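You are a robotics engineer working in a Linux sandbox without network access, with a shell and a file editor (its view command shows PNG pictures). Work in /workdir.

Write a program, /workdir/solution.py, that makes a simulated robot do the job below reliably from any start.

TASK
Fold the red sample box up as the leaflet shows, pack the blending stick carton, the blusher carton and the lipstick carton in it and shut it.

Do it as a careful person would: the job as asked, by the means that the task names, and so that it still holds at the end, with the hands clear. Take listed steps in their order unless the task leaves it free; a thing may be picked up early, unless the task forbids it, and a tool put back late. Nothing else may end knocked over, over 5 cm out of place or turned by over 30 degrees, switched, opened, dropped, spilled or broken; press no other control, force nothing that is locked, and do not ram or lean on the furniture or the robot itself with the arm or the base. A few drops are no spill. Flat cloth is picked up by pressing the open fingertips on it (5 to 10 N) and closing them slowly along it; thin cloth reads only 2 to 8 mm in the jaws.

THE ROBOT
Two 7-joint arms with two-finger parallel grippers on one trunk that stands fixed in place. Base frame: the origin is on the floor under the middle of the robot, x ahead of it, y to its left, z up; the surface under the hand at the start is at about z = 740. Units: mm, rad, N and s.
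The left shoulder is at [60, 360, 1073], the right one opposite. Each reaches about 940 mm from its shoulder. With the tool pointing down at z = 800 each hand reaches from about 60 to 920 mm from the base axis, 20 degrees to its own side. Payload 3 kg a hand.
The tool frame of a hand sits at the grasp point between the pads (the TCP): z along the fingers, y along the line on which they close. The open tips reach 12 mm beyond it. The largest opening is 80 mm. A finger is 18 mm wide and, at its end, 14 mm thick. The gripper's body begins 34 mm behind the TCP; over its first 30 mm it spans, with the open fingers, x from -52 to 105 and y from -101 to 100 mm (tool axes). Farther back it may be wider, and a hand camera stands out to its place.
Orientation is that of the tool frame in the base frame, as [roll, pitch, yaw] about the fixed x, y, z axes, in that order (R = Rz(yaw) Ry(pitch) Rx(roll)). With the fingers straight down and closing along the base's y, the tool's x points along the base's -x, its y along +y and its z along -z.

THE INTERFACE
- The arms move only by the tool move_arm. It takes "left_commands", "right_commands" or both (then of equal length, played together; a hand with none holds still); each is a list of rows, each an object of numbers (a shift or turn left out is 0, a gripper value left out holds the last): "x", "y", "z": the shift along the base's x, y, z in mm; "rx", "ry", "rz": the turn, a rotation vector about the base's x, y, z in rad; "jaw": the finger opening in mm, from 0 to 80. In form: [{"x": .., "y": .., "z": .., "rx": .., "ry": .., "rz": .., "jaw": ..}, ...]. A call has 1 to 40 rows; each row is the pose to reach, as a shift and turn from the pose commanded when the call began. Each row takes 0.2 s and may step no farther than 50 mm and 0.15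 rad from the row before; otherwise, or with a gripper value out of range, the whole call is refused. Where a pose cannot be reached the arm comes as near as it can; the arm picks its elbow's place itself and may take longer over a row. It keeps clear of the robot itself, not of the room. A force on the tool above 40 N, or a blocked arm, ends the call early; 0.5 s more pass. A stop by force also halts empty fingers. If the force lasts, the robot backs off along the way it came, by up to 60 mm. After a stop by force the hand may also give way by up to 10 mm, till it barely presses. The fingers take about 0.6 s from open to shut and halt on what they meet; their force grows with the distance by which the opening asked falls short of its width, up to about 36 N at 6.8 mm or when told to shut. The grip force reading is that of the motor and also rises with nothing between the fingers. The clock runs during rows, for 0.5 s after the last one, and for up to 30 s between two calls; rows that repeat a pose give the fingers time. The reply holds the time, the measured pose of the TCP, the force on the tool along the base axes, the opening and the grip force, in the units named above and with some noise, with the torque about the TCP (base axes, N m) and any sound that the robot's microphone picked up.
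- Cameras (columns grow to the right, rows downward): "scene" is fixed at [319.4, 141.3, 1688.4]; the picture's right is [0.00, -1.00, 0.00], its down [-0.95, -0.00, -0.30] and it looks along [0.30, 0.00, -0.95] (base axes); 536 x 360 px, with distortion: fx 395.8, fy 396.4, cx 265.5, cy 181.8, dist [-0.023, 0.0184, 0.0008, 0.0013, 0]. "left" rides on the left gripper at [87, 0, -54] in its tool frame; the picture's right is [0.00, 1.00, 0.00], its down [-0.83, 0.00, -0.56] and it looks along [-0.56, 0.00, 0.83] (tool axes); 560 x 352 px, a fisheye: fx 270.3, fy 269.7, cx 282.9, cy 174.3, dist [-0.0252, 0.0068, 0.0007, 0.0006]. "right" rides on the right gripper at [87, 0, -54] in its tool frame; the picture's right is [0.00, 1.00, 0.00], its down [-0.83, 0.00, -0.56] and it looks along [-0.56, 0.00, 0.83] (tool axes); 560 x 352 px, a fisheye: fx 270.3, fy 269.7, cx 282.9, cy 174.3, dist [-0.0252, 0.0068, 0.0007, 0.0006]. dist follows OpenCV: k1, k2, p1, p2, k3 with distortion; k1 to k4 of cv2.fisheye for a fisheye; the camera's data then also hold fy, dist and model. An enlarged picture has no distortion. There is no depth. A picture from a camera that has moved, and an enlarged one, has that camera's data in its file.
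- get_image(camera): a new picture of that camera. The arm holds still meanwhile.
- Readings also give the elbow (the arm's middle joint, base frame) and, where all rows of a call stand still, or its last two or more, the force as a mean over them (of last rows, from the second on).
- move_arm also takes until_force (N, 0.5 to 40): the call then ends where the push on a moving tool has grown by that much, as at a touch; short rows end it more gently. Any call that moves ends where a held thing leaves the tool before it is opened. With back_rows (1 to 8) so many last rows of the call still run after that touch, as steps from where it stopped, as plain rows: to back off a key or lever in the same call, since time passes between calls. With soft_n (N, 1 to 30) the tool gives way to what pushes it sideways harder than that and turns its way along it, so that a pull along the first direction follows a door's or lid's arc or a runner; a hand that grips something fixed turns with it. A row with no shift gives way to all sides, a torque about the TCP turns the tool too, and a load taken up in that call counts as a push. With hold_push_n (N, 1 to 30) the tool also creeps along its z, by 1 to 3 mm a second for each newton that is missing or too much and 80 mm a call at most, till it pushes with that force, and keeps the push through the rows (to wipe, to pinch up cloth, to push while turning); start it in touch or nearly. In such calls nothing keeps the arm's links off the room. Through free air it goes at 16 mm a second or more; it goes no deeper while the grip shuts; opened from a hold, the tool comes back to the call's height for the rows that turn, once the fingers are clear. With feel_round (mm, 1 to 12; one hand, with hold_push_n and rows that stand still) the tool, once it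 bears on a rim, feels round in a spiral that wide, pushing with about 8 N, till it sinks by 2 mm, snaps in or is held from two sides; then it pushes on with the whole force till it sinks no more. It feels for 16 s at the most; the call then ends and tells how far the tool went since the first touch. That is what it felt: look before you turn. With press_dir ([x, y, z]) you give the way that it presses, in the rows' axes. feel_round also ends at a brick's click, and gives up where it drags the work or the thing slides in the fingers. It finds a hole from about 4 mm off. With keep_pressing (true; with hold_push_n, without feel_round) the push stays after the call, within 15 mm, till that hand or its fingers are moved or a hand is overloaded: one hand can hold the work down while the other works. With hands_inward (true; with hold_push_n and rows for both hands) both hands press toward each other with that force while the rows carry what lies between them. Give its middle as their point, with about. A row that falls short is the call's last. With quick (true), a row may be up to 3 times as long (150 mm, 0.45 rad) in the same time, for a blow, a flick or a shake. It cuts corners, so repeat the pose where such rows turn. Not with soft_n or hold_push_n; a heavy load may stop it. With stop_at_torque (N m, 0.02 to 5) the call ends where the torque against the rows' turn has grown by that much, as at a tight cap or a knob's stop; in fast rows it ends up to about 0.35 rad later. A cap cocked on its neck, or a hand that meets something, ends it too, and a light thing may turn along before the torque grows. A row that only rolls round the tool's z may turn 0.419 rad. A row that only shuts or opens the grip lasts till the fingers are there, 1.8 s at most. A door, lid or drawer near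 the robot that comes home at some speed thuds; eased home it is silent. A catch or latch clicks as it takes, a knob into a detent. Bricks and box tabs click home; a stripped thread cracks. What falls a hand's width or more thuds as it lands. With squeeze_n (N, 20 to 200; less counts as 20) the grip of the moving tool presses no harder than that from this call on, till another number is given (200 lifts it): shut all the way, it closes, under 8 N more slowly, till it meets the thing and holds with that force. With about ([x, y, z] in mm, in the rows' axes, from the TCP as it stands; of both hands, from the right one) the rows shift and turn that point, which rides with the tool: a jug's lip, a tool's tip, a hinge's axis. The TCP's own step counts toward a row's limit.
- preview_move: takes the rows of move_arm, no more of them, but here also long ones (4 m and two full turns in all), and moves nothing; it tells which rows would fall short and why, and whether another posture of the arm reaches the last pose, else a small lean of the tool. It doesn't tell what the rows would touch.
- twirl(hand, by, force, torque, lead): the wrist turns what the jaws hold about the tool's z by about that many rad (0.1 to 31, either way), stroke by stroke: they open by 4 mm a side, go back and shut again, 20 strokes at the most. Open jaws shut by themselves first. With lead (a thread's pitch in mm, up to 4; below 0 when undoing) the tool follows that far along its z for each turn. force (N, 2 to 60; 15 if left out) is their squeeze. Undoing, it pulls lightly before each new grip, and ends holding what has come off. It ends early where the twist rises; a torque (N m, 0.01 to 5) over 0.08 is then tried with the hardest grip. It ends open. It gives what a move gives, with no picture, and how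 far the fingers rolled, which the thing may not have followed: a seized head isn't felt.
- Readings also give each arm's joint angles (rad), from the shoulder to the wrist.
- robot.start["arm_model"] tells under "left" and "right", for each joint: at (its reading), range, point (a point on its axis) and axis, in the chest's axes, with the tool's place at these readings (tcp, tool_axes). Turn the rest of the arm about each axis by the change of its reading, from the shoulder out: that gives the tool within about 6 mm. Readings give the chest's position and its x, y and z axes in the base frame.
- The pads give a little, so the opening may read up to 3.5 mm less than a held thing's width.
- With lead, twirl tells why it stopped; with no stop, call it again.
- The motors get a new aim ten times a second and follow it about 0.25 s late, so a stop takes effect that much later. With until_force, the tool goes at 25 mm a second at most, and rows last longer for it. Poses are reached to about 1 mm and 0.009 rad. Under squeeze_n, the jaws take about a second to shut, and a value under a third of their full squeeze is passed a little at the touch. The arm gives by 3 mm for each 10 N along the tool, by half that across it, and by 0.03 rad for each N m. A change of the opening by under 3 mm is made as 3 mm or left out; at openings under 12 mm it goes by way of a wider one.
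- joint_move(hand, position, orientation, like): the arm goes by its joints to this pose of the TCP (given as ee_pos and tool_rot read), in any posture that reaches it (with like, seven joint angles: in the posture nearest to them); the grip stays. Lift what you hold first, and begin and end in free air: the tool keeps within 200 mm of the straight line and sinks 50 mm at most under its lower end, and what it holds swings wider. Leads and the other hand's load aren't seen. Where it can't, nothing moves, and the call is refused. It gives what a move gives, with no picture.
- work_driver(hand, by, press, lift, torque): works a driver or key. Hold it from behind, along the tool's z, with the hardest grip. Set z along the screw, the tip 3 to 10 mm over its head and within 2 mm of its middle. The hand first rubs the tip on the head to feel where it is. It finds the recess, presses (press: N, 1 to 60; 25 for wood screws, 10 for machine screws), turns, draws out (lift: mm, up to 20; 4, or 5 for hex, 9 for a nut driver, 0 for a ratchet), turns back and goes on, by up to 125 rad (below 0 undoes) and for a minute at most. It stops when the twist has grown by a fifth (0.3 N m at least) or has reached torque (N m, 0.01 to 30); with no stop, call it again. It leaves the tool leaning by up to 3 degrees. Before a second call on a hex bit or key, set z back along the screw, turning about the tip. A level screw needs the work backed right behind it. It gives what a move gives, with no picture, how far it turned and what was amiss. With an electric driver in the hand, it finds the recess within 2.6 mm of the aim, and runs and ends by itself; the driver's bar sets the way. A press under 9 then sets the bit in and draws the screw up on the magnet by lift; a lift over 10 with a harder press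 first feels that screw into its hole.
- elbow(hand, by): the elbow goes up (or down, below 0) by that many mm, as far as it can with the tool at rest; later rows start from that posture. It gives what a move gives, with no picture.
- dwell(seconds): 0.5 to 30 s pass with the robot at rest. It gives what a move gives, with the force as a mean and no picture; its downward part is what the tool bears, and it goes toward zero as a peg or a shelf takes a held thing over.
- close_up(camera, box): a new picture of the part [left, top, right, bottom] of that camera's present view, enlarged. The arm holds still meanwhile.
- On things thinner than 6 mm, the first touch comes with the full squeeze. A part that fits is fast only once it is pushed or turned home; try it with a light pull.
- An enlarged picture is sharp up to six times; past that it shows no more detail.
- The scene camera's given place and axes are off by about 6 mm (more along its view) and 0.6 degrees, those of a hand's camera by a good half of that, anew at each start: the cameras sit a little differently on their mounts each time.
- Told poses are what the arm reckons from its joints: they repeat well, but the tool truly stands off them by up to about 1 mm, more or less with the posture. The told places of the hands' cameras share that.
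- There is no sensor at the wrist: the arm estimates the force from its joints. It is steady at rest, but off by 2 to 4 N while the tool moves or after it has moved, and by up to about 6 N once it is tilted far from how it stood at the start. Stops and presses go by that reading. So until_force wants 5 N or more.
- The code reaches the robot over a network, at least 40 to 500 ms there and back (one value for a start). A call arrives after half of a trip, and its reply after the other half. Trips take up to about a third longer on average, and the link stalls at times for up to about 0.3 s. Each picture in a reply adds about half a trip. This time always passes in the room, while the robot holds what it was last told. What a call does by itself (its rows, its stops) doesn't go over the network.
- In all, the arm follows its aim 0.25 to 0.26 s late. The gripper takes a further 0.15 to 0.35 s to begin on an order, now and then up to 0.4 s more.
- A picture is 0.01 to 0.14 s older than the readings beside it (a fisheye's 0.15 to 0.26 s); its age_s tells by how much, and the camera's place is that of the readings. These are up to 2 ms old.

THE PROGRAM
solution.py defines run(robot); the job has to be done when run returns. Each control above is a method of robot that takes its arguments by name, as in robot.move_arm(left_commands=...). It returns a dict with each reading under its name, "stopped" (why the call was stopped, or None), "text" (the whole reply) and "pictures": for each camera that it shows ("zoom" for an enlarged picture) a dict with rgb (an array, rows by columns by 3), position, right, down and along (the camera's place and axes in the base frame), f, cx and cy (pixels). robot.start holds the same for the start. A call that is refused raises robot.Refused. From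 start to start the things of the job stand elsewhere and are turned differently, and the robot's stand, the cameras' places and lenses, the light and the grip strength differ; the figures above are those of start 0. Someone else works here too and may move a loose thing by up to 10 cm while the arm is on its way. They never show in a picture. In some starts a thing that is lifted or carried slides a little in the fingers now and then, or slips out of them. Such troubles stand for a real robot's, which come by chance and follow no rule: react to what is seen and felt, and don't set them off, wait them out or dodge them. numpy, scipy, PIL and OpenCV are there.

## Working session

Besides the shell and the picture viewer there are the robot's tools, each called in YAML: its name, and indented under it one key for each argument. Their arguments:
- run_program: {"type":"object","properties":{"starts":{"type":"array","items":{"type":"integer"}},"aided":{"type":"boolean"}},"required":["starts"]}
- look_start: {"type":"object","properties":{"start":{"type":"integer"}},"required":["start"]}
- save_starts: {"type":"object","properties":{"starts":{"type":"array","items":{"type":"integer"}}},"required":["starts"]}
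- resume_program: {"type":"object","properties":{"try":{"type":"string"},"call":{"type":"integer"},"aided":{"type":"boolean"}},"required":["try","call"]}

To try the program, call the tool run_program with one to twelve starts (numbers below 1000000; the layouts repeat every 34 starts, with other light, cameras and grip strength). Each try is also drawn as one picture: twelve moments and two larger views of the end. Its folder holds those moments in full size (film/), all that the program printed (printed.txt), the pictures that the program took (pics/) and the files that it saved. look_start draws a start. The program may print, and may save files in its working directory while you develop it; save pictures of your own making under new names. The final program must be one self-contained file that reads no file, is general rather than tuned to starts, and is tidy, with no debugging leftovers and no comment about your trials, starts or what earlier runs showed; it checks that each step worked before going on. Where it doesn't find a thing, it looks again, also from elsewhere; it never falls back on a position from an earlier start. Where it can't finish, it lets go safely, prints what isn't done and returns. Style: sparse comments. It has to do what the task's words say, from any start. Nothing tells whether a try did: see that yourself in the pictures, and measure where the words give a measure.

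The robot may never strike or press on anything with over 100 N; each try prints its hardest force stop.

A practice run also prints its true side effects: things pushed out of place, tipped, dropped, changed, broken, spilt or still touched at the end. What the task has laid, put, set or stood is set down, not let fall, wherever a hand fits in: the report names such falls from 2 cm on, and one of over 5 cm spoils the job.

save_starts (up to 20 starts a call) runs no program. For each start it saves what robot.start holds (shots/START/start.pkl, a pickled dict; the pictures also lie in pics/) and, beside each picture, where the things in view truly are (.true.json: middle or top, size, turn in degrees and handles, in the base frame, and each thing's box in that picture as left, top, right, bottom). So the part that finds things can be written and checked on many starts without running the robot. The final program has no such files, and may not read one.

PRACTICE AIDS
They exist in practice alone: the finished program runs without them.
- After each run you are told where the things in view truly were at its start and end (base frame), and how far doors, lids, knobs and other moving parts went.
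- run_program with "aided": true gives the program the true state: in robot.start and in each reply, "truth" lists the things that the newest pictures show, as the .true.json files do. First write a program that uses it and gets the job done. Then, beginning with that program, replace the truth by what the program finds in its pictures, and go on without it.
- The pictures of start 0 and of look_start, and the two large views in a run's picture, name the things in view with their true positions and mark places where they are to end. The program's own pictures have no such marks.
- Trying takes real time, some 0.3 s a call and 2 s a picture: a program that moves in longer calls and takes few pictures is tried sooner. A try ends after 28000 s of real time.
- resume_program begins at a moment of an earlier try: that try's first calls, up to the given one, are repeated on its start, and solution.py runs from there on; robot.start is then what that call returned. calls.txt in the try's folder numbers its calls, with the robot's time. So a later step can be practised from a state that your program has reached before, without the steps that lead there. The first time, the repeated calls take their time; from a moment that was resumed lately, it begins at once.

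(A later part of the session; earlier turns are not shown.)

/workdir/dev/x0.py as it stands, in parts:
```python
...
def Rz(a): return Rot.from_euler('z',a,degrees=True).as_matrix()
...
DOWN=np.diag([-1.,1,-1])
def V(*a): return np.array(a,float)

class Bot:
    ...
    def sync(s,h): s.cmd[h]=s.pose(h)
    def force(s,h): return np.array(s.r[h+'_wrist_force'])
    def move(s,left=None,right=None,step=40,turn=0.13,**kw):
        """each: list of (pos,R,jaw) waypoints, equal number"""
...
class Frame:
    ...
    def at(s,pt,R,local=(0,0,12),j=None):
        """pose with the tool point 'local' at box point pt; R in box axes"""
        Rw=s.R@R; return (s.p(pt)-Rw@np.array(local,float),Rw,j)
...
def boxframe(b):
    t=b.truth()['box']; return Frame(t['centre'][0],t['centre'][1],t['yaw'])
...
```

resume_program:
  try: "013_start30"
  call: 16
  aided: true

```text
start 30: the program ran to its end; ended at 137 s after 17 calls; force stops 0; side effects: sample box is still touched; picture: runs/014_start30/film.png
truly, at the start (base frame, mm): red sample box middle [597.0, -58.0, 741.0], turned -93.0 degrees; blending stick carton middle [604.0, 255.0, 750.0], turned -19.0 degrees; red sample box inside top [599.0, -58.0, 743.0], turned -93.0 degrees; blusher carton middle [673.0, -306.0, 749.0], turned -168.0 degrees; lipstick carton middle [579.0, -345.0, 751.0], turned 42.0 degrees; red sample box left front ear middle [523.0, 59.0, 741.0], turned to -0.0 degrees (shut 90.0, open 0.0); red sample box left side middle [603.0, 55.0, 741.0], turned to 0.0 degrees (shut 90.0, open 0.0); gold applicator head middle [607.0, 344.0, 762.0], turned -78.0 degrees; red sample box right front ear middle [511.0, -167.0, 741.0], turned to -0.0 degrees (shut 90.0,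 open 0.0); red sample box left back ear middle [680.0, 51.0, 741.0], turned to 0.0 degrees (shut 90.0, open 0.0); red sample box right side middle [592.0, -171.0, 741.0], turned to 0.0 degrees (shut 90.0, open 0.0); gold applicator head middle [688.0, 347.0, 762.0], turned -96.0 degrees; gold applicator head middle [605.0, 408.0, 762.0], turned -91.0 degrees; red sample box front wall middle [519.0, -54.0, 741.0], turned to -0.0 degrees (shut 90.0, open 0.0); red sample box wall top middle [494.0, -53.0, 741.0], turned to -0.0 degrees (shut 90.0, open 0.0); red sample box left lid wing middle [756.0, 36.0, 741.0], turned to 0.0 degrees (shut 90.0, open 0.0)
truly, at the end (base frame, mm): red sample box middle [601.0, -57.0, 741.0], turned -92.0 degrees; blending stick carton middle [604.0, 255.0, 750.0], turned -19.0 degrees; red sample box inside top [603.0, -57.0, 743.0], turned -92.0 degrees; blusher carton middle [673.0, -306.0, 749.0], turned -168.0 degrees; lipstick carton middle [579.0, -345.0, 751.0], turned 42.0 degrees; red sample box right side middle [598.0, -150.0, 763.0], turned to 84.4 degrees (shut 90.0, open 0.0); red sample box left side middle [606.0, 57.0, 742.0], turned to 0.2 degrees (shut 90.0, open 0.0); red sample box right front ear middle [520.0, -159.0, 762.0], turned to -25.8 degrees (shut 90.0, open 0.0); red sample box right back ear middle [672.0, -164.0, 762.0], turned to -27.2 degrees (shut 90.0, open 0.0); red sample box left back ear middle [683.0, 53.0, 742.0], turned to 0.2 degrees (shut 90.0, open 0.0); red sample box back wall middle [680.0, -59.0, 741.0], turned to 0.1 degrees (shut 90.0, open 0.0); red sample box front wall middle [523.0, -54.0, 742.0], turned to 0.0 degrees (shut 90.0, open 0.0); red sample box left front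 ear middle [525.0, 59.0, 742.0], turned to 0.0 degrees (shut 90.0, open 0.0); red sample box wall top middle [498.0, -53.0, 742.0], turned to -0.0 degrees (shut 90.0, open 0.0); red sample box inner wall middle [474.0, -52.0, 742.0], turned to -0.0 degrees (shut 90.0, open 0.0); red sample box right lid wing middle [751.0, -165.0, 742.0], turned to -0.0 degrees (shut 90.0, open 0.0)
truly, parts that move: red sample box left front ear turns from 90 (shut) to 0 (open) degrees: -0 at the start, -0 to -0 on the way, 0 at the end; red sample box left side turns from 90 (shut) to 0 (open) degrees: 0 at the start, 0 to 0.2 on the way, 0.2 at the end; red sample box right front ear turns from 90 (shut) to 0 (open) degrees: -0 at the start, -41.8 to -0 on the way, -25.8 at the end; red sample box left back ear turns from 90 (shut) to 0 (open) degrees: 0 at the start, 0 to 0.2 on the way, 0.2 at the end; red sample box right side turns from 90 (shut) to 0 (open) degrees: 0 at the start, 0 to 151.2 on the way, 84.4 at the end; red sample box front wall turns from 90 (shut) to 0 (open) degrees: -0 at the start, -0 to -0 on the way, 0 at the end; red sample box wall top turns from 90 (shut) to 0 (open) degrees: -0 at the start, -0 to -0 on the way, -0 at the end; red sample box left lid wing turns from 90 (shut) to 0 (open) degrees: 0 at the start, 0 to 0 on the way, -0 at the end
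at 90 ang 92.7 box [0.0, 0.0, 1.0] 0 F [0.7, -3.3, -1.4]
  rest ang 51.0 box [0.0, 0.0, 1.0] 0 F [0.9, 0.6, -0.8]
at 90 ang 94.0 box [1.0, 0.0, 1.0] 0 F [-0.9, -3.4, -1.1]
  rest ang 50.8 box [1.0, 0.0, 1.0] 0 F [0.8, 1.0, 0.9]
at 110 ang 115.1 box [1.0, 0.0, 1.0] 0 F [1.2, -2.4, 0.4]
  rest ang 58.0 box [1.0, 0.0, 1.0] 0 F [1.0, 1.2, 0.6]
at 130 ang 134.5 box [1.0, 0.0, 1.0] 0 F [1.1, -3.4, -0.4]
  rest ang 69.0 box [1.0, 0.0, 1.0] 0 F [0.4, 1.0, -0.2]
at 150 ang 143.5 box [-1.0, 1.0, 1.0] 0 F [-1.3, -11.8, 6.1]
  rest ang 77.7 box [-0.0, 1.0, 1.0] 0 F [2.2, 2.1, -0.6]
at 165 ang 151.2 box [-2.0, 2.0, 1.0] 0 F [-2.3, -16.3, 11.2]
  rest ang 84.4 box [-2.0, 2.0, 1.0] 0 F [1.8, 1.6, -0.3]
hold ang 133.1 box [-1.0, 2.0, 1.0] 0 F [1.8, -0.6, -0.3]
  rest ang 84.4 box [-1.0, 2.0, 1.0] 0 F [1.6, 1.0, 0.5]
wait ang 84.4 box [-0.0, 2.0, 1.0] 0 F [1.3, 1.1, 0.4]
```

```bash
cd /workdir
cat dev/x0.py > solution.py; cat >> solution.py <<'EOF'
def run(robot):
    b=Bot(robot)
    b.move(left=[(V(450,400,1000),None,None)])
    for name,pt,yaw,depth,rot,sh in [('base',(0,30),0,4,25,(0,0)),('base',(0,30),0,4,0,(-30,30)),('base light',(0,30),0,1.5,-25,(0,0)),('side',(113,0),90,4,25,(0,0)),('backwall',(0,78),90,4,-25,(0,0)),('span',(0,78),0,4,25,(0,0))]:
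        F=boxframe(b); R=Rz(180 if yaw==90 else 90)@DOWN
        if name=='backwall': R=Rz(90)@DOWN
        if name=='span': R=Rz(180)@DOWN
        b.move(right=[F.at((*pt,40),R,j=80),F.at((*pt,6),R)]); b.sync('right')
        b.move(right=[F.at((*pt,2.8-depth),R)],step=2); f=b.force('right')
        p,Rw=b.cmd['right']
        b.move(right=[(p+V(*sh,0),Rz(rot)@Rw,None)],step=4,turn=0.04)
        G=boxframe(b)
        print(name,'F',f,b.force('right'),b.r['right_wrist_torque'],'asked',rot,sh,'got',G.yaw-F.yaw,(G.p(*pt,0)-F.p(*pt,0)).round(1))
        b.move(right=[(b.cmd['right'][0]+V(0,0,40),None,None)])
EOF
```

```text
(no output)
```

run_program:
  starts: [30]
  aided: true

```text
start 30: the program ran to its end; ended at 50 s after 25 calls; force stops 0; side effects: none; picture: runs/015_start30/film.png
truly, at the start (base frame, mm): red sample box middle [597.0, -58.0, 741.0], turned -93.0 degrees; blending stick carton middle [604.0, 255.0, 750.0], turned -19.0 degrees; red sample box inside top [599.0, -58.0, 743.0], turned -93.0 degrees; blusher carton middle [673.0, -306.0, 749.0], turned -168.0 degrees; lipstick carton middle [579.0, -345.0, 751.0], turned 42.0 degrees; red sample box left front ear middle [523.0, 59.0, 741.0], turned to -0.0 degrees (shut 90.0, open 0.0); red sample box left side middle [603.0, 55.0, 741.0], turned to 0.0 degrees (shut 90.0, open 0.0); gold applicator head middle [607.0, 344.0, 762.0], turned -78.0 degrees; red sample box right front ear middle [511.0, -167.0, 741.0], turned to -0.0 degrees (shut 90.0, open 0.0); red sample box left back ear middle [680.0, 51.0, 741.0], turned to 0.0 degrees (shut 90.0, open 0.0); red sample box right side middle [592.0, -171.0, 741.0], turned to 0.0 degrees (shut 90.0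, open 0.0); gold applicator head middle [688.0, 347.0, 762.0], turned -96.0 degrees; gold applicator head middle [605.0, 408.0, 762.0], turned -91.0 degrees; red sample box front wall middle [519.0, -54.0, 741.0], turned to -0.0 degrees (shut 90.0, open 0.0); red sample box wall top middle [494.0, -53.0, 741.0], turned to -0.0 degrees (shut 90.0, open 0.0); red sample box left lid wing middle [756.0, 36.0, 741.0], turned to 0.0 degrees (shut 90.0, open 0.0)
truly, at the end (base frame, mm): red sample box middle [549.0, -37.0, 741.0], turned -80.0 degrees; blending stick carton middle [604.0, 255.0, 750.0], turned -19.0 degrees; red sample box inside top [550.0, -37.0, 743.0], turned -80.0 degrees; blusher carton middle [673.0, -306.0, 749.0], turned -168.0 degrees; lipstick carton middle [579.0, -345.0, 751.0], turned 42.0 degrees; red sample box back wall middle [626.0, -24.0, 741.0], turned to 0.0 degrees (shut 90.0, open 0.0); red sample box lid middle [698.0, -12.0, 742.0], turned to 0.0 degrees (shut 90.0, open 0.0); red sample box left back ear middle [606.0, 87.0, 742.0], turned to 0.1 degrees (shut 90.0, open 0.0); red sample box right back ear middle [644.0, -135.0, 742.0], turned to 0.1 degrees (shut 90.0, open 0.0); red sample box left lid wing middle [683.0, 90.0, 742.0], turned to 0.1 degrees (shut 90.0, open 0.0); red sample box right lid wing middle [718.0, -112.0, 742.0], turned to 0.1 degrees (shut 90.0, open 0.0); red sample box left side middle [530.0, 74.0, 742.0], turned to 0.2 degrees (shut 90.0, open 0.0); red sample box right side middle [568.0, -149.0, 742.0], turned to 0.1 degrees (shut 90.0, open 0.0); red sample box lid flap middle [765.0, 0.0, 742.0], turned to 0.0 degrees (shut 90.0, open 0.0); red sample box front wall middle [472.0, -51.0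, 742.0], turned to 0.0 degrees (shut 90.0, open 0.0); red sample box wall top middle [447.0, -55.0, 742.0], turned to -0.0 degrees (shut 90.0, open 0.0)
truly, parts that move: red sample box left front ear turns from 90 (shut) to 0 (open) degrees: -0 at the start, -0 to -0 on the way, 0 at the end; red sample box left side turns from 90 (shut) to 0 (open) degrees: 0 at the start, 0 to 0.2 on the way, 0.2 at the end; red sample box right front ear turns from 90 (shut) to 0 (open) degrees: -0 at the start, -0 to 0.1 on the way, 0.1 at the end; red sample box left back ear turns from 90 (shut) to 0 (open) degrees: 0 at the start, 0 to 0.1 on the way, 0.1 at the end; red sample box right side turns from 90 (shut) to 0 (open) degrees: 0 at the start, 0 to 0.1 on the way, 0.1 at the end; red sample box front wall turns from 90 (shut) to 0 (open) degrees: -0 at the start, -0 to -0 on the way, 0 at the end; red sample box wall top turns from 90 (shut) to 0 (open) degrees: -0 at the start, -0 to -0 on the way, -0 at the end; red sample box left lid wing turns from 90 (shut) to 0 (open) degrees: 0 at the start, 0 to 0.1 on the way, 0.1 at the end
base F [-3.4 -1.2 10.3] [2.5 1.5 9.7] [-0.28, 0.3, -0.32] asked 25 (0, 0) got 4.0 [4.  0.1 0. ]
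base F [-0.3 -0.8  7.6] [ 4.6 -2.1 12.3] [-0.22, 0.15, 0.12] asked 0 (-30, 30) got -1.0 [-25.   25.5   0. ]
base light F [0.3 1.9 2. ] [2.  0.9 4.2] [-0.27, -0.1, -0.09] asked -25 (0, 0) got -2.0 [-1.  1.  0.]
side F [-0.2 -1.  10.3] [1.4 2.2 9.1] [-0.19, 0.21, -0.24] asked 25 (0, 0) got 14.0 [ 2.4 -2.6  0. ]
backwall F [-0.6  0.3  6.4] [2.  0.9 6.6] [-0.22, 0.23, 0.04] asked -25 (0, 0) got -5.0 [-2.9 -0.7  0. ]
span F [-0.4  1.9  8.2] [0.3 1.1 9.3] [-0.16, 0.21, -0.29] asked 25 (0, 0) got 3.0 [ 3.4 -2.   0. ]
```

```bash
cd /workdir; cat dev/x0.py; ls; ls dev runs
```

```text
import numpy as np, json, pickle
from scipy.spatial.transform import Rotation as Rot, Slerp

def Rz(a): return Rot.from_euler('z',a,degrees=True).as_matrix()
def Ry(a): return Rot.from_euler('y',a,degrees=True).as_matrix()
def Rx(a): return Rot.from_euler('x',a,degrees=True).as_matrix()
DOWN=np.diag([-1.,1,-1])
def V(*a): return np.array(a,float)

class Bot:
    def __init__(s,robot):
        s.robot=robot; s.r=robot.start; s.cmd={}; s.log=[]
        for h in ('left','right'): s.sync(h)
    def pose(s,h): return np.array(s.r[h+'_ee_pos'],float),Rot.from_euler('xyz',s.r[h+'_tool_rot']).as_matrix()
    def sync(s,h): s.cmd[h]=s.pose(h)
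    def force(s,h): return np.array(s.r[h+'_wrist_force'])
    def move(s,left=None,right=None,step=40,turn=0.13,**kw):
        """each: list of (pos,R,jaw) waypoints, equal number"""
        paths={h:p for h,p in (('left',left),('right',right)) if p}
        n=len(next(iter(paths.values())))
        cur={h:s.cmd[h] for h in paths}; rows={h:[] for h in paths}
        for i in range(n):
            k=1; seg={}
            for h in paths:
                p,R,j=paths[h][i]; p=cur[h][0] if p is None else np.array(p,float); R=cur[h][1] if R is None else R
                rv=Rot.from_matrix(R@cur[h][1].T).as_rotvec()
                k=max(k,int(np.ceil(np.linalg.norm(p-cur[h][0])/step)),int(np.ceil(np.linalg.norm(rv)/turn))); seg[h]=(p,R,j,rv)
            for h in paths:
                p,R,j,rv=seg[h]
                for m in range(1,k+1): rows[h].append((cur[h][0]+(p-cur[h][0])*m/k,Rot.from_rotvec(rv*m/k).as_matrix()@cur[h][1],j))
                cur[h]=(p,R)
        N=len(next(iter(rows.values())))
        for a in range(0,N,40):
            args={}
            for h in paths:
                p0,R0=s.cmd[h]; out=[]
                for p,R,j in rows[h][a:a+40]:
                    d=p-p0; rv=Rot.from_matrix(R@R0.T).as_rotvec()
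                    row=dict(zip(('x','y','z','rx','ry','rz'),[float(v) for v in (*d,*rv)]))
                    if j is not None: row['jaw']=float(j)
                    out.append(row)
                args[h+'_commands']=out
            s.r=s.robot.move_arm(**args,**kw)
            for h in paths: s.cmd[h]=rows[h][a:a+40][-1][:2]
            extra=[l for l in s.r['text'].split('\n') if not l.startswith(('left_','right_','clock','chest','left joints','right joints','stop'))]
            if extra: print('TEXT',extra)
            if s.r['stopped'] or 'hold_push_n' in kw:
                if s.r['stopped']: print('STOP',s.r['stopped'])
                for h in paths: s.sync(h)
                if s.r['stopped']: break
        return s.r
    def go(s,h,p=None,R=None,j=None,**kw): return s.move(**{h:[(p,R,j)]},**kw)
    def joint(s,h,p,R,like=None):
        kw={'like':like} if like is not None else {}
        s.r=s.robot.joint_move(hand=h,position=[float(v) for v in p],orientation=[float(v) for v in Rot.from_matrix(R).as_euler('xyz')],**kw); s.cmd[h]=(np.array(p,float),R)
    def pic(s,cam,box=None):
        r=s.robot.get_image(camera=cam) if box is None else s.robot.close_up(camera=cam,box=[int(v) for v in box])
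        s.lastpic=r
        if 'truth' in r: s.r['truth']=r['truth']
        return r['pictures'][cam if box is None else 'zoom']
    def truth(s):
        t=s.r['truth']; t=t['things'] if isinstance(t,dict) else t
        return {x['name'].replace('red sample box','').strip() or 'box':x for x in t}
    def show(s,tag,hs='lr'):
        o=f"[{tag}]"
        for h in ('left','right'):
            if h[0] in hs:
                p,R=s.pose(h); o+=f" {h[0]}: z={p[2]:.1f} e={(p-s.cmd[h][0]).round(1).tolist()} F={s.force(h).tolist()} w={s.r[h+'_gripper_width']}".replace(', ',',')
        print(o)

class Frame:
    def __init__(s,x,y,yaw): s.o=V(x,y,740); s.R=Rz(yaw); s.yaw=yaw
    def p(s,*a): return s.o+s.R@np.array(a,float).ravel()
    def at(s,pt,R,local=(0,0,12),j=None):
        """pose with the tool point 'local' at box point pt; R in box axes"""
        Rw=s.R@R; return (s.p(pt)-Rw@np.array(local,float),Rw,j)
    def inv(s,p): return s.R.T@(np.array(p)-s.o)
def angles(b,cam=None):
    if cam: b.pic(cam)
    T=b.truth()
    print('   ',{''.join(w[0] for w in k.split()):round(v['now']) for k,v in T.items() if 'now' in v and abs(v['now'])>0.4}, (T['box']['centre'],T['box']['yaw'],T['box']['tilt']) if 'box' in T else None)
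def boxframe(b):
    t=b.truth()['box']; return Frame(t['centre'][0],t['centre'][1],t['yaw'])
def ang(b,n): return b.truth().get(n,{}).get('now')
dev
pics
runs
shots
solution.py
start0
dev:
arm.py
geo.py
model.py
mont.py
rect.py
t1.py
topdown.py
x0.py

runs:
003_start0
004_start0
005_start30
006_start30
007_start30
008_start30
009_start30
010_start30
011_start30
012_start30
013_start30
014_start30
015_start30
```

```bash
cd /workdir; cat dev/model.py; cat dev/arm.py; cat dev/topdown.py; cat dev/rect.py; cat dev/mont.py
```

```text
import numpy as np, cv2, itertools
from scipy.spatial import ConvexHull, cKDTree
from scipy.spatial.transform import Rotation as Rot
def Rz(a): return Rot.from_euler('z',a,degrees=True).as_matrix()
def Ry(a): return Rot.from_euler('y',a,degrees=True).as_matrix()
def Rx(a): return Rot.from_euler('x',a,degrees=True).as_matrix()
DOWN=np.diag([-1.,1,-1])
def V(*a): return np.array(a,float)
def cyl(r,z0,z1,c=(0,0)): return np.array([(c[0]+r*np.cos(a),c[1]+r*np.sin(a),z) for a in np.arange(12)*np.pi/6 for z in (z0,z1)])
def hand_parts(w):
    P={}
    for s,n in ((1,'f+'),(-1,'f-')):
        pts=[(x,y,z) for x in (-9,9) for y,z in ((0,9),(14.5,9),(0,-6))]+[(x,y,12) for x in (-6,6) for y in (0,13.5)]
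        P[n+'tip']=np.array([(x,s*(y+w/2),z) for x,y,z in pts])
        pts=[(x,y,z) for x in (-9,9) for y,z in ((7,9),(14.5,9))]+[(x,y,z) for x in (-10.5,10.5) for y,z in ((26.4,-24),(26.4,-36),(4,-24),(4,-36))]
        P[n]=np.array([(x,s*(y+w/2),z) for x,y,z in pts])
    P['body']=np.array([(sx*x,sy*y,z) for sx in (-1,1) for sy in (-1,1) for x,y,z in ((19,100,-34),(22,102,-45),(27,100,-92),(32,40,-100),(32,30,-126))])
    Rc=np.array([[0,1,0],[-.83,0,-.56],[-.56,0,.83]]).T
    P['cam']=np.array([V(87,0,-54)+Rc@V(x,y,z) for x in (-14,14) for y in (-14,14) for z in (-24,2)])
    P['stalk']=np.array([(x,y,z+dz) for x,z in ((30,-92),(92,-68)) for y in (-5,5) for dz in (-5,5)])
    P['l7']=cyl(45,-100,-157)
    P['knob']=np.vstack([cyl(22,-108,-150,(45,-45)),cyl(30,-108,-150)])
    P['l6']=cyl(56,-157,-275)
    return P
def hand(p,R,w): return {k:v@R.T+p for k,v in hand_parts(w).items()}
T=2.8
def mirror(p): return [(-x,y) for x,y in p]
_side=[(91.5,-53.2),(134.7,-53.2),(134.7,53.2),(91.5,53.2)]
_fe=[(94.5,-53.2),(94.5,-107.5),(123,-107.5),(133,-88),(133,-53.2)]
_be=[(94.5,53.2),(133,53.2),(133,83),(123,102.5),(94.5,102.5)]
_w=[(86.8,105),(93,106.5),(100,111),(108,120),(116,132),(122,144),(122,182),(86.8,195.5)]
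PANELS={'base':(None,None,None,[(-91.5,-56.5),(91.5,-56.5),(91.5,56.5),(-91.5,56.5)]),
'rs':('base',(91.5,0),(0,-1),_side),'ls':('base',(-91.5,0),(0,1),mirror(_side)),
'rfe':('rs',(0,-53.2),(-1,0),_fe),'lfe':('ls',(0,-53.2),(-1,0),mirror(_fe)),
'rbe':('rs',(0,53.2),(1,0),_be),'lbe':('ls',(0,53.2),(1,0),mirror(_be)),
'fw':('base',(0,-56.5),(-1,0),[(-92.7,-56.5),(-92.7,-99.5),(92.7,-99.5),(92.7,-56.5)]),
'wt':('fw',(0,-99.5),(-1,0),[(-88.5,-99.5),(-88.5,-106.2),(88.5,-106.2),(88.5,-99.5)]),
'iw':('wt',(0,-106.2),(-1,0),[(-88.5,-106.2),(-86,-146),(-66,-149),(66,-149),(86,-146),(88.5,-106.2)]),
'bw':('base',(0,56.5),(1,0),[(-91.5,56.5),(91.5,56.5),(91.5,99.7),(-91.5,99.7)]),
'l':('bw',(0,99.7),(1,0),[(-87.5,99.7),(87.5,99.7),(87.5,202.9),(-87.5,202.9)]),
'lf':('l',(0,202.9),(1,0),[(-82,202.9),(82,202.9),(71,237),(-71,237)]),
'rlw':('l',(86.8,0),(0,-1),_w),'llw':('l',(-86.8,0),(0,1),mirror(_w))}
def tf(name,A):
    par,piv,ax,_=PANELS[name]
    if par is None: return np.eye(3),np.zeros(3)
    R0,t0=tf(par,A); R=Rot.from_rotvec(V(*ax,0)*np.radians(A.get(name,0))).as_matrix(); c=V(*piv,T/2)
    return R0@R,R0@(c-R@c)+t0
def box(A):
    o={}
    for n,(_,_,_,poly) in PANELS.items():
        R,t=tf(n,A); o[n]=np.array([(x,y,z) for x,y in poly for z in (0,T)])@R.T+t
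    return o
def dist(A,B,it=60):
    """GJK-like distance of two convex hulls (0 when they meet)"""
    from scipy.optimize import nnls
    D=(A[:,None]-B[None]).reshape(-1,3)
    k=1e3
    w,_=nnls(np.vstack([D.T,k*np.ones(len(D))]),V(0,0,0,k),maxiter=2000)
    return float(np.linalg.norm(w@D/w.sum()))
def clear(H,G,lim=25):
    o=[]
    for a,A in H.items():
        for b,B in G.items():
            if np.linalg.norm(np.maximum(0,np.maximum(A.min(0)-B.max(0),B.min(0)-A.max(0))))>lim: continue
            d=dist(A,B)
            if d<lim: o.append((round(d,1),a,b))
    return sorted(o)
def at(pt,R,local=(0,0,12)): return V(*pt)-R@V(*local)
def draw(sets,views=((0,0),(90,0),(0,90),(35,30)),S=1.3,size=420,c=(0,0,80)):
    ims=[]
    for az,el in views:
        M=Rx(el-90)@Rz(-az); im=np.full((size,size,3),255,np.uint8); faces=[]
        for parts,col in sets:
            for P in parts.values():
                Q=(P-V(*c))@M.T; h=ConvexHull(Q)
                for s,e in zip(h.simplices,h.equations):
                    if e[2]>0: faces.append((Q[s],e,col))
        zb=np.full((size,size),-1e9); Y,X=np.mgrid[:size,:size]; X=(X-size/2)/S; Y=(size/2-Y)/S
        for q,e,col in faces:
            if e[2]<1e-3: continue
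            m=np.zeros((size,size),np.uint8); cv2.fillConvexPoly(m,np.round(np.c_[q[:,0]*S+size/2,size/2-q[:,1]*S]).astype(np.int32),1)
            ii=np.nonzero(m); z=np.clip(-(e[3]+e[0]*X[ii]+e[1]*Y[ii])/e[2],q[:,2].min(),q[:,2].max()); k=z>zb[ii]; ii=(ii[0][k],ii[1][k]); zb[ii]=z[k]
            im[ii]=np.array(col)*(0.55+0.45*abs(e[:3]@V(.3,.5,.81)))
        ed=(np.abs(cv2.Laplacian(np.clip(zb,-500,500),cv2.CV_64F))>3); im[ed]=im[ed]//2
        ims.append(im)
    return np.hstack(ims)
RED,GREY,BLUE=(60,60,230),(200,200,200),(240,190,140)
from model import *
import pickle
AM=pickle.load(open('/workdir/shots/0/start.pkl','rb'))['arm_model']
CH=V(0,0,1073)
def rot(a,t):
    K=np.array([[0,-a[2],a[1]],[a[2],0,-a[0]],[-a[1],a[0],0]]); return np.eye(3)+np.sin(t)*K+(1-np.cos(t))*K@K
def fk(h,q):
    m=AM[h]; R=np.eye(3); t=np.zeros(3); P=[];A=[]
    for p,a,d in zip(m['point'],m['axis'],np.array(q)-m['at']):
        p=V(*p); a=V(*a); a/=np.linalg.norm(a); P.append(R@p+t+CH); A.append(R@a)
        Ri=rot(a,d); t=t+R@(p-Ri@p); R=R@Ri
    return R@m['tcp']+t+CH,R@np.array(m['tool_axes']).T,np.array(P),np.array(A)
Q0=V(0.1,0,0.0,2.3,0,0.85,0.1)
def ik(h,p,R,q=None,it=60,pull=0.15):
    lo,hi=np.array(AM[h]['range']).T
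    q=Q0.copy() if q is None else np.array(q,float)
    for i in range(it):
        t,Rt,P,A=fk(h,q); e=np.r_[(p-t)/300,Rot.from_matrix(R@Rt.T).as_rotvec()]
        J=np.vstack([np.cross(A,t-P).T/300,A.T]); Ji=J.T@np.linalg.inv(J@J.T+1e-4*np.eye(6))
        g=-(q-(lo+hi)/2)/((hi-lo)/2); g=g*np.abs(g)**4*2; g[2]+=-q[2]*0.5
        dq=Ji@e+(np.eye(7)-Ji@J)@g*(pull if i<it-8 else 0); dq*=min(1,0.3/np.abs(dq).max()); q=np.clip(q+dq,lo,hi)
    return q,np.linalg.norm(e[:3])*300,np.degrees(np.linalg.norm(e[3:])),np.minimum(q-lo,hi-q).min()
def tube(a,b,r):
    d=(b-a)/np.linalg.norm(b-a); u=np.cross(d,V(.3,.5,.8)); u/=np.linalg.norm(u); v=np.cross(d,u)
    return np.array([c+r*(u*np.cos(t)+v*np.sin(t)) for c in (a,b) for t in np.arange(10)*np.pi/5])
def links(h,q):
    t,R,P,A=fk(h,q); W=P[5]; s=A[5]*(-1 if h=='left' else 1); f=A[4]*(-1 if h=='left' else 1); z=R[:,2]
    return {'l6b':np.vstack([tube(W-s*47,W+s*50,48),tube(t-z*160,t-z*285,48)]),'l5a':tube(W+s*40,W+s*128,50),
            'l5b':np.vstack([tube(W+s*70,W+s*128,40),tube(W-f*190,W-f*260,56)]),'l4':tube(W-f*260,P[3],60),'l3':tube(P[3]-A[3]*100,P[3]+A[3]*100,58)}
def full(h,p,R,w,q=None):
    if q is None:
        q=Q0.copy(); yaw=np.arctan2(-R[1,0],-R[0,0]); q0=ik(h,p,DOWN)[0]
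        best=None
        for k in (0,1,-1):
            q=q0.copy(); q[6]+= (yaw+2*np.pi*k)*(1 if h=='left' else -1); q[6]=np.clip(q[6],-3.6,2.0); r=ik(h,p,R,q)
            if best is None or (r[1]+r[2]-r[3])<(best[1]+best[2]-best[3]): best=r
            if best[1]<1 and best[3]>0.3: break
        r=best
    else: r=ik(h,p,R,q)
    H=hand(p,R,w); del H['l6']
    if h=='left': H['knob']=(hand_parts(w)['knob']*V(1,-1,1))@R.T+p
    H.update(links(h,r[0])); return H,r
if __name__=='__main__':
    for h,p,q in (('left',V(426.3,560,1051.8),[-0.22,-0.386,-0.267,2.513,-0.117,1.004,-0.405]),('right',V(417.5,-390.3,1054.6),[0.117,-0.586,-0.192,2.672,-0.12,1.049,0.016])):
        print(fk(h,q)[0].round(1),ik(h,p,DOWN)[0].round(2),q)
    s=pickle.load(open('/workdir/shots/0/start.pkl','rb'))
    import sys; from topdown import project
    pic=s['pictures']['scene']; im=cv2.resize(pic['rgb'][...,::-1],None,fx=2.5,fy=2.5)
    for h in ('left','right'):
        q=s[h+'_joint angles']; t,R,_,_=fk(h,q); H=hand(t,R,80); del H['l6']; H.update(links(h,q))
        if h=='left': H['knob']=(hand_parts(80)['knob']*V(1,-1,1))@R.T+t
        for k,P in H.items(): cv2.polylines(im,[cv2.convexHull(((project(pic,P)+.5)*2.5).astype(np.int32))],True,(0,200,255) if k[0]=='l' else (255,0,0),1)
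    cv2.imwrite('/workdir/pics/m.png',im)
import pickle,numpy as np,cv2
def project(pic,P):
    d=P-pic['position']; x=d@pic['right']; y=d@pic['down']; z=d@pic['along']
    m=pic.get('model'); fy=pic.get('fy',pic['f'])
    if m=='fisheye':
        r=np.hypot(x,y); th=np.arctan2(r,z); k=pic['dist']; t=th*(1+k[0]*th**2+k[1]*th**4+k[2]*th**6+k[3]*th**8); s=t/np.maximum(r,1e-9); u,v=x*s,y*s
    else:
        u,v=x/z,y/z
        if m=='radial':
            k=pic['dist']; r2=u*u+v*v; g=1+k[0]*r2+k[1]*r2*r2+k[4]*r2**3
            u,v=u*g+2*k[2]*u*v+k[3]*(r2+2*u*u),v*g+k[2]*(r2+2*v*v)+2*k[3]*u*v
    return np.stack([pic['f']*u+pic['cx'],fy*v+pic['cy']],-1)
if __name__=='__main__':
    tiles=[]
    for s in range(34):
        st=pickle.load(open(f'/workdir/shots/{s}/start.pkl','rb'))
        pic=st['pictures']['scene']
        X,Y=np.meshgrid(np.arange(1150,150,-4.),np.arange(600,-600,-4.),indexing='ij')
        uv=project(pic,np.stack([X,Y,X*0+740],-1)).astype(np.float32)
        im=cv2.remap(pic['rgb'],uv[...,0],uv[...,1],cv2.INTER_LINEAR)
        cv2.putText(im,str(s),(3,15),0,0.6,(255,255,0),2)
        cv2.drawMarker(im,(150,int((1150-600)/4)),(0,255,255),0,8)
        tiles.append(im)
        print(s,pic['position'],pic['f'],st['left_ee_pos'],st['right_ee_pos'],st['chest position'])
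    tiles+= [tiles[0]*0]*2
    W=np.vstack([np.hstack(tiles[i*6:i*6+6]) for i in range(6)])
    cv2.imwrite('/workdir/pics/top.png',W[...,::-1])
import sys,json,cv2,numpy as np,glob
sys.path.insert(0,'/workdir/dev')
from topdown import project
def load(f):
    d=json.load(open(f[:-4]+'.json')); d={k:(np.array(v) if isinstance(v,list) else v) for k,v in d.items()}; d['rgb']=cv2.imread(f)[...,::-1].copy(); return d
if __name__=='__main__':
    S=3.5
    xs=np.arange(-150,150,1/S); ys=np.arange(250,-165,-1/S)
    X,Y=np.meshgrid(xs,ys)
    a=np.radians(47.7); c=np.array([551,97.])
    P=np.stack([c[0]+X*np.cos(a)-Y*np.sin(a),c[1]+X*np.sin(a)+Y*np.cos(a),X*0+742.5],-1)
    out=np.zeros(X.shape+(3,),np.uint8)
    for f in ['runs/003_start0/pics/007_zoom.png']+sorted(glob.glob('runs/004_start0/pics/0*zoom.png'))[-7:]:
        p=load(f); uv=project(p,P).astype(np.float32); h,w=p['rgb'].shape[:2]
        m=(uv[...,0]>1)&(uv[...,0]<w-2)&(uv[...,1]>1)&(uv[...,1]<h-2)
        out[m]=cv2.remap(p['rgb'],uv[...,0],uv[...,1],cv2.INTER_LINEAR)[m]
    cv2.imwrite('pics/rect_raw.png',out[...,::-1])
    out=np.clip(out*1.5,0,255).astype(np.uint8)
    for x in range(-140,150,20):
        u=int((x+150)*S); cv2.putText(out,str(x),(u-12,12),0,0.4,(255,255,0),1)
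        for y in range(-160,250,20): cv2.circle(out,(u,int((250-y)*S)),1,(255,255,255),-1)
    for y in range(-160,250,20): cv2.putText(out,str(y),(2,int((250-y)*S)+4),0,0.4,(255,255,0),1)
    cv2.imwrite('pics/m.png',out[...,::-1])
import sys,cv2,numpy as np,os
def mont(files,cols,out,scale=1.0):
    ims=[]
    for f in files:
        im=cv2.imread(f); im=cv2.resize(im,None,fx=scale,fy=scale,interpolation=cv2.INTER_CUBIC if scale>1 else cv2.INTER_AREA); cv2.putText(im,os.path.basename(f)[:-4],(3,14),0,0.45,(0,255,255),1); ims.append(im)
    h=max(i.shape[0] for i in ims); w=max(i.shape[1] for i in ims); rows=-(-len(ims)//cols)
    W=np.zeros((rows*h,cols*w,3),np.uint8)
    for k,i in enumerate(ims): W[k//cols*h:k//cols*h+i.shape[0],k%cols*w:k%cols*w+i.shape[1]]=i
    cv2.imwrite(out,W)
if __name__=='__main__': mont(sys.argv[3:],int(sys.argv[1]),'/workdir/pics/m.png',float(sys.argv[2]))
```

View /workdir/start0/pics/000_scene.png

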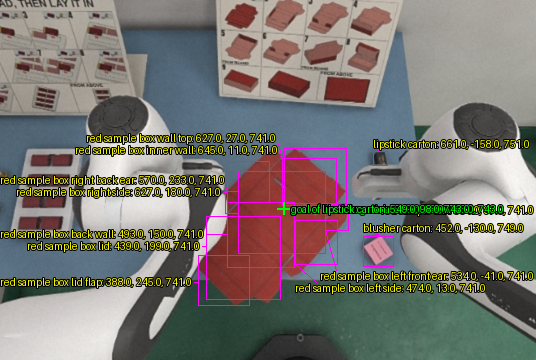

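```bash
cd /workdir; ls pics; ls runs/003_start0/pics runs/004_start0/pics | head -60; cat shots/0/pics/*scene.true.json | head -c 3500
```

```text
all0.png
all1.png
all2.png
blank.png
leaf.png
m.png
rect_raw.png
top.png
runs/003_start0/pics:
000_left.json
000_left.png
000_right.json
000_right.png
000_scene.json
000_scene.png
002_scene.json
002_scene.png
003_zoom.json
003_zoom.png
004_zoom.json
004_zoom.png
005_zoom.json
005_zoom.png
006_zoom.json
006_zoom.png
007_zoom.json
007_zoom.png
008_zoom.json
008_zoom.png

runs/004_start0/pics:
000_left.json
000_left.png
000_right.json
000_right.png
000_scene.json
000_scene.png
004_scene.json
004_scene.png
005_zoom.json
005_zoom.png
006_zoom.json
006_zoom.png
008_scene.json
008_scene.png
009_zoom.json
009_zoom.png
010_zoom.json
010_zoom.png
012_zoom.json
012_zoom.png
015_zoom.json
015_zoom.png
016_zoom.json
016_zoom.png
018_zoom.json
018_zoom.png
019_zoom.json
019_zoom.png
020_zoom.json
020_zoom.png
022_zoom.json
022_zoom.png
023_zoom.json
023_zoom.png
024_zoom.json
024_zoom.png
025_zoom.json
{"time_s": 0.0, "things": [{"name": "red sample box", "centre": [551.0, 97.0, 741.0], "size": [183.0, 113.0, 3.0], "yaw": 48.0, "tilt": 0, "foot_top_z": [740.0, 743.0], "box": [238, 171, 325, 253]}, {"name": "blending stick carton", "centre": [624.0, 407.0, 750.0], "size": [75.0, 34.0, 21.0], "yaw": -147.0, "tilt": 0, "foot_top_z": [740.0, 761.0]}, {"name": "red sample box inside", "top": [549.0, 98.0, 743.0], "size": [156.0, 76.0], "yaw": 48.0}, {"name": "blusher carton", "centre": [452.0, -130.0, 749.0], "size": [50.0, 50.0, 18.0], "yaw": 31.0, "tilt": 0, "foot_top_z": [740.0, 758.0], "box": [363, 236, 393, 266]}, {"name": "lipstick carton", "centre": [661.0, -158.0, 751.0], "size": [78.0, 23.0, 23.0], "yaw": -175.0, "tilt": 0, "foot_top_z":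 [740.0, 763.0], "box": [373, 151, 387, 165]}, {"name": "red sample box right lid wing", "centre": [506.0, 276.0, 741.0], "handles": [[507.0, 291.0, 741.0]], "moves": "turns", "axis": [0.74, -0.67, 0.0], "pivot": [498.0, 263.0, 741.0], "now": 0.0, "shut_open": [90.0, 0.0]}, {"name": "red sample box left front ear", "centre": [534.0, -41.0, 741.0], "handles": [[555.0, -48.0, 741.0]], "moves": "turns", "axis": [-0.67, -0.74, 0.0], "pivot": [513.0, -23.0, 741.0], "now": -0.0, "shut_open": [90.0, 0.0], "box": [325, 204, 348, 230]}, {"name": "red sample box right back ear", "centre": [570.0, 233.0, 741.0], "handles": [[553.0, 242.0, 741.0]], "moves": "turns", "axis": [0.67, 0.74, 0.0], "pivot": [588.0, 217.0, 741.0], "now": 0.0, "shut_open": [90.0, 0.0], "box": [225, 191, 238, 213]}, {"name": "red sample box left side", "centre": [474.0, 13.0, 741.0], "moves": "turns", "axis": [-0.74, 0.67, 0.0], "pivot": [489.0, 29.0, 741.0], "now": 0.0, "shut_open": [90.0, 0.0], "box": [295, 220, 337, 264]}, {"name": "red sample box lid", "centre": [439.0, 199.0, 741.0], "moves": "turns", "axis": [0.67, 0.74, 0.0], "pivot": [477.0, 164.0, 741.0], "now": -0.0, "shut_open": [90.0, 0.0], "box": [206, 216, 280, 299]}, {"name": "red sample box lid flap", "centre": [388.0, 245.0, 741.0], "handles": [[381.0, 252.0, 741.0]], "moves": "turns", "axis": [0.67, 0.74, 0.0], "pivot": [401.0, 234.0, 741.0], "now": 0.0, "shut_open": [90.0, 0.0], "box": [198, 255, 249, 305]}, {"name": "red sample box right side", "centre": [627.0, 180.0, 741.0], "moves": "turns", "axis": [0.74, -0.67, 0.0], "pivot": [612.0, 164.0, 741.0], "now": 0.0, "shut_open": [90.0, 0.0], "box": [227, 161, 269, 202]}, {"name": "red sample box back wall", "centre": [493.0, 150.0, 741.0], "moves": "turns", "axis": [0.67, 0.74, 0.0], "pivot":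 [509.0, 135.0, 741.0], "now": -0.0, "shut_open": [90.0, 0.0], "box": [227, 202, 294, 267]}, {"name": "gold applicator head", "centre": [557.0, 494.0, 762.0], "size": [31.0, 18.0, 44.0], "yaw": -78.0, "tilt": 0, "foot_top_z": [740.0, 784.0]}, {"name": "red sample box inner wall", "centre": [645.0, 11.0, 741.0], "handles": [[654.0, 2.0, 741.0]], "moves": "turns", "axis": [-0.67, -0.74, 0.0], "pivot": [629.0, 25.0, 741.0], "now": -0.0, "shut_open": [90.0, 0.0], "box": [284, 148, 346, 203]}, {"name": "red sample box wall top", "centre": [627.0, 27.0, 741.0], "moves": "turns", "axis": [-0.67, -0.74, 0.0], "pivot": [624.0, 30.0, 741.0], "now": -0.0, "shut_open": [90.0, 0.0], "box": [282, 158, 336, 205]}]}
```

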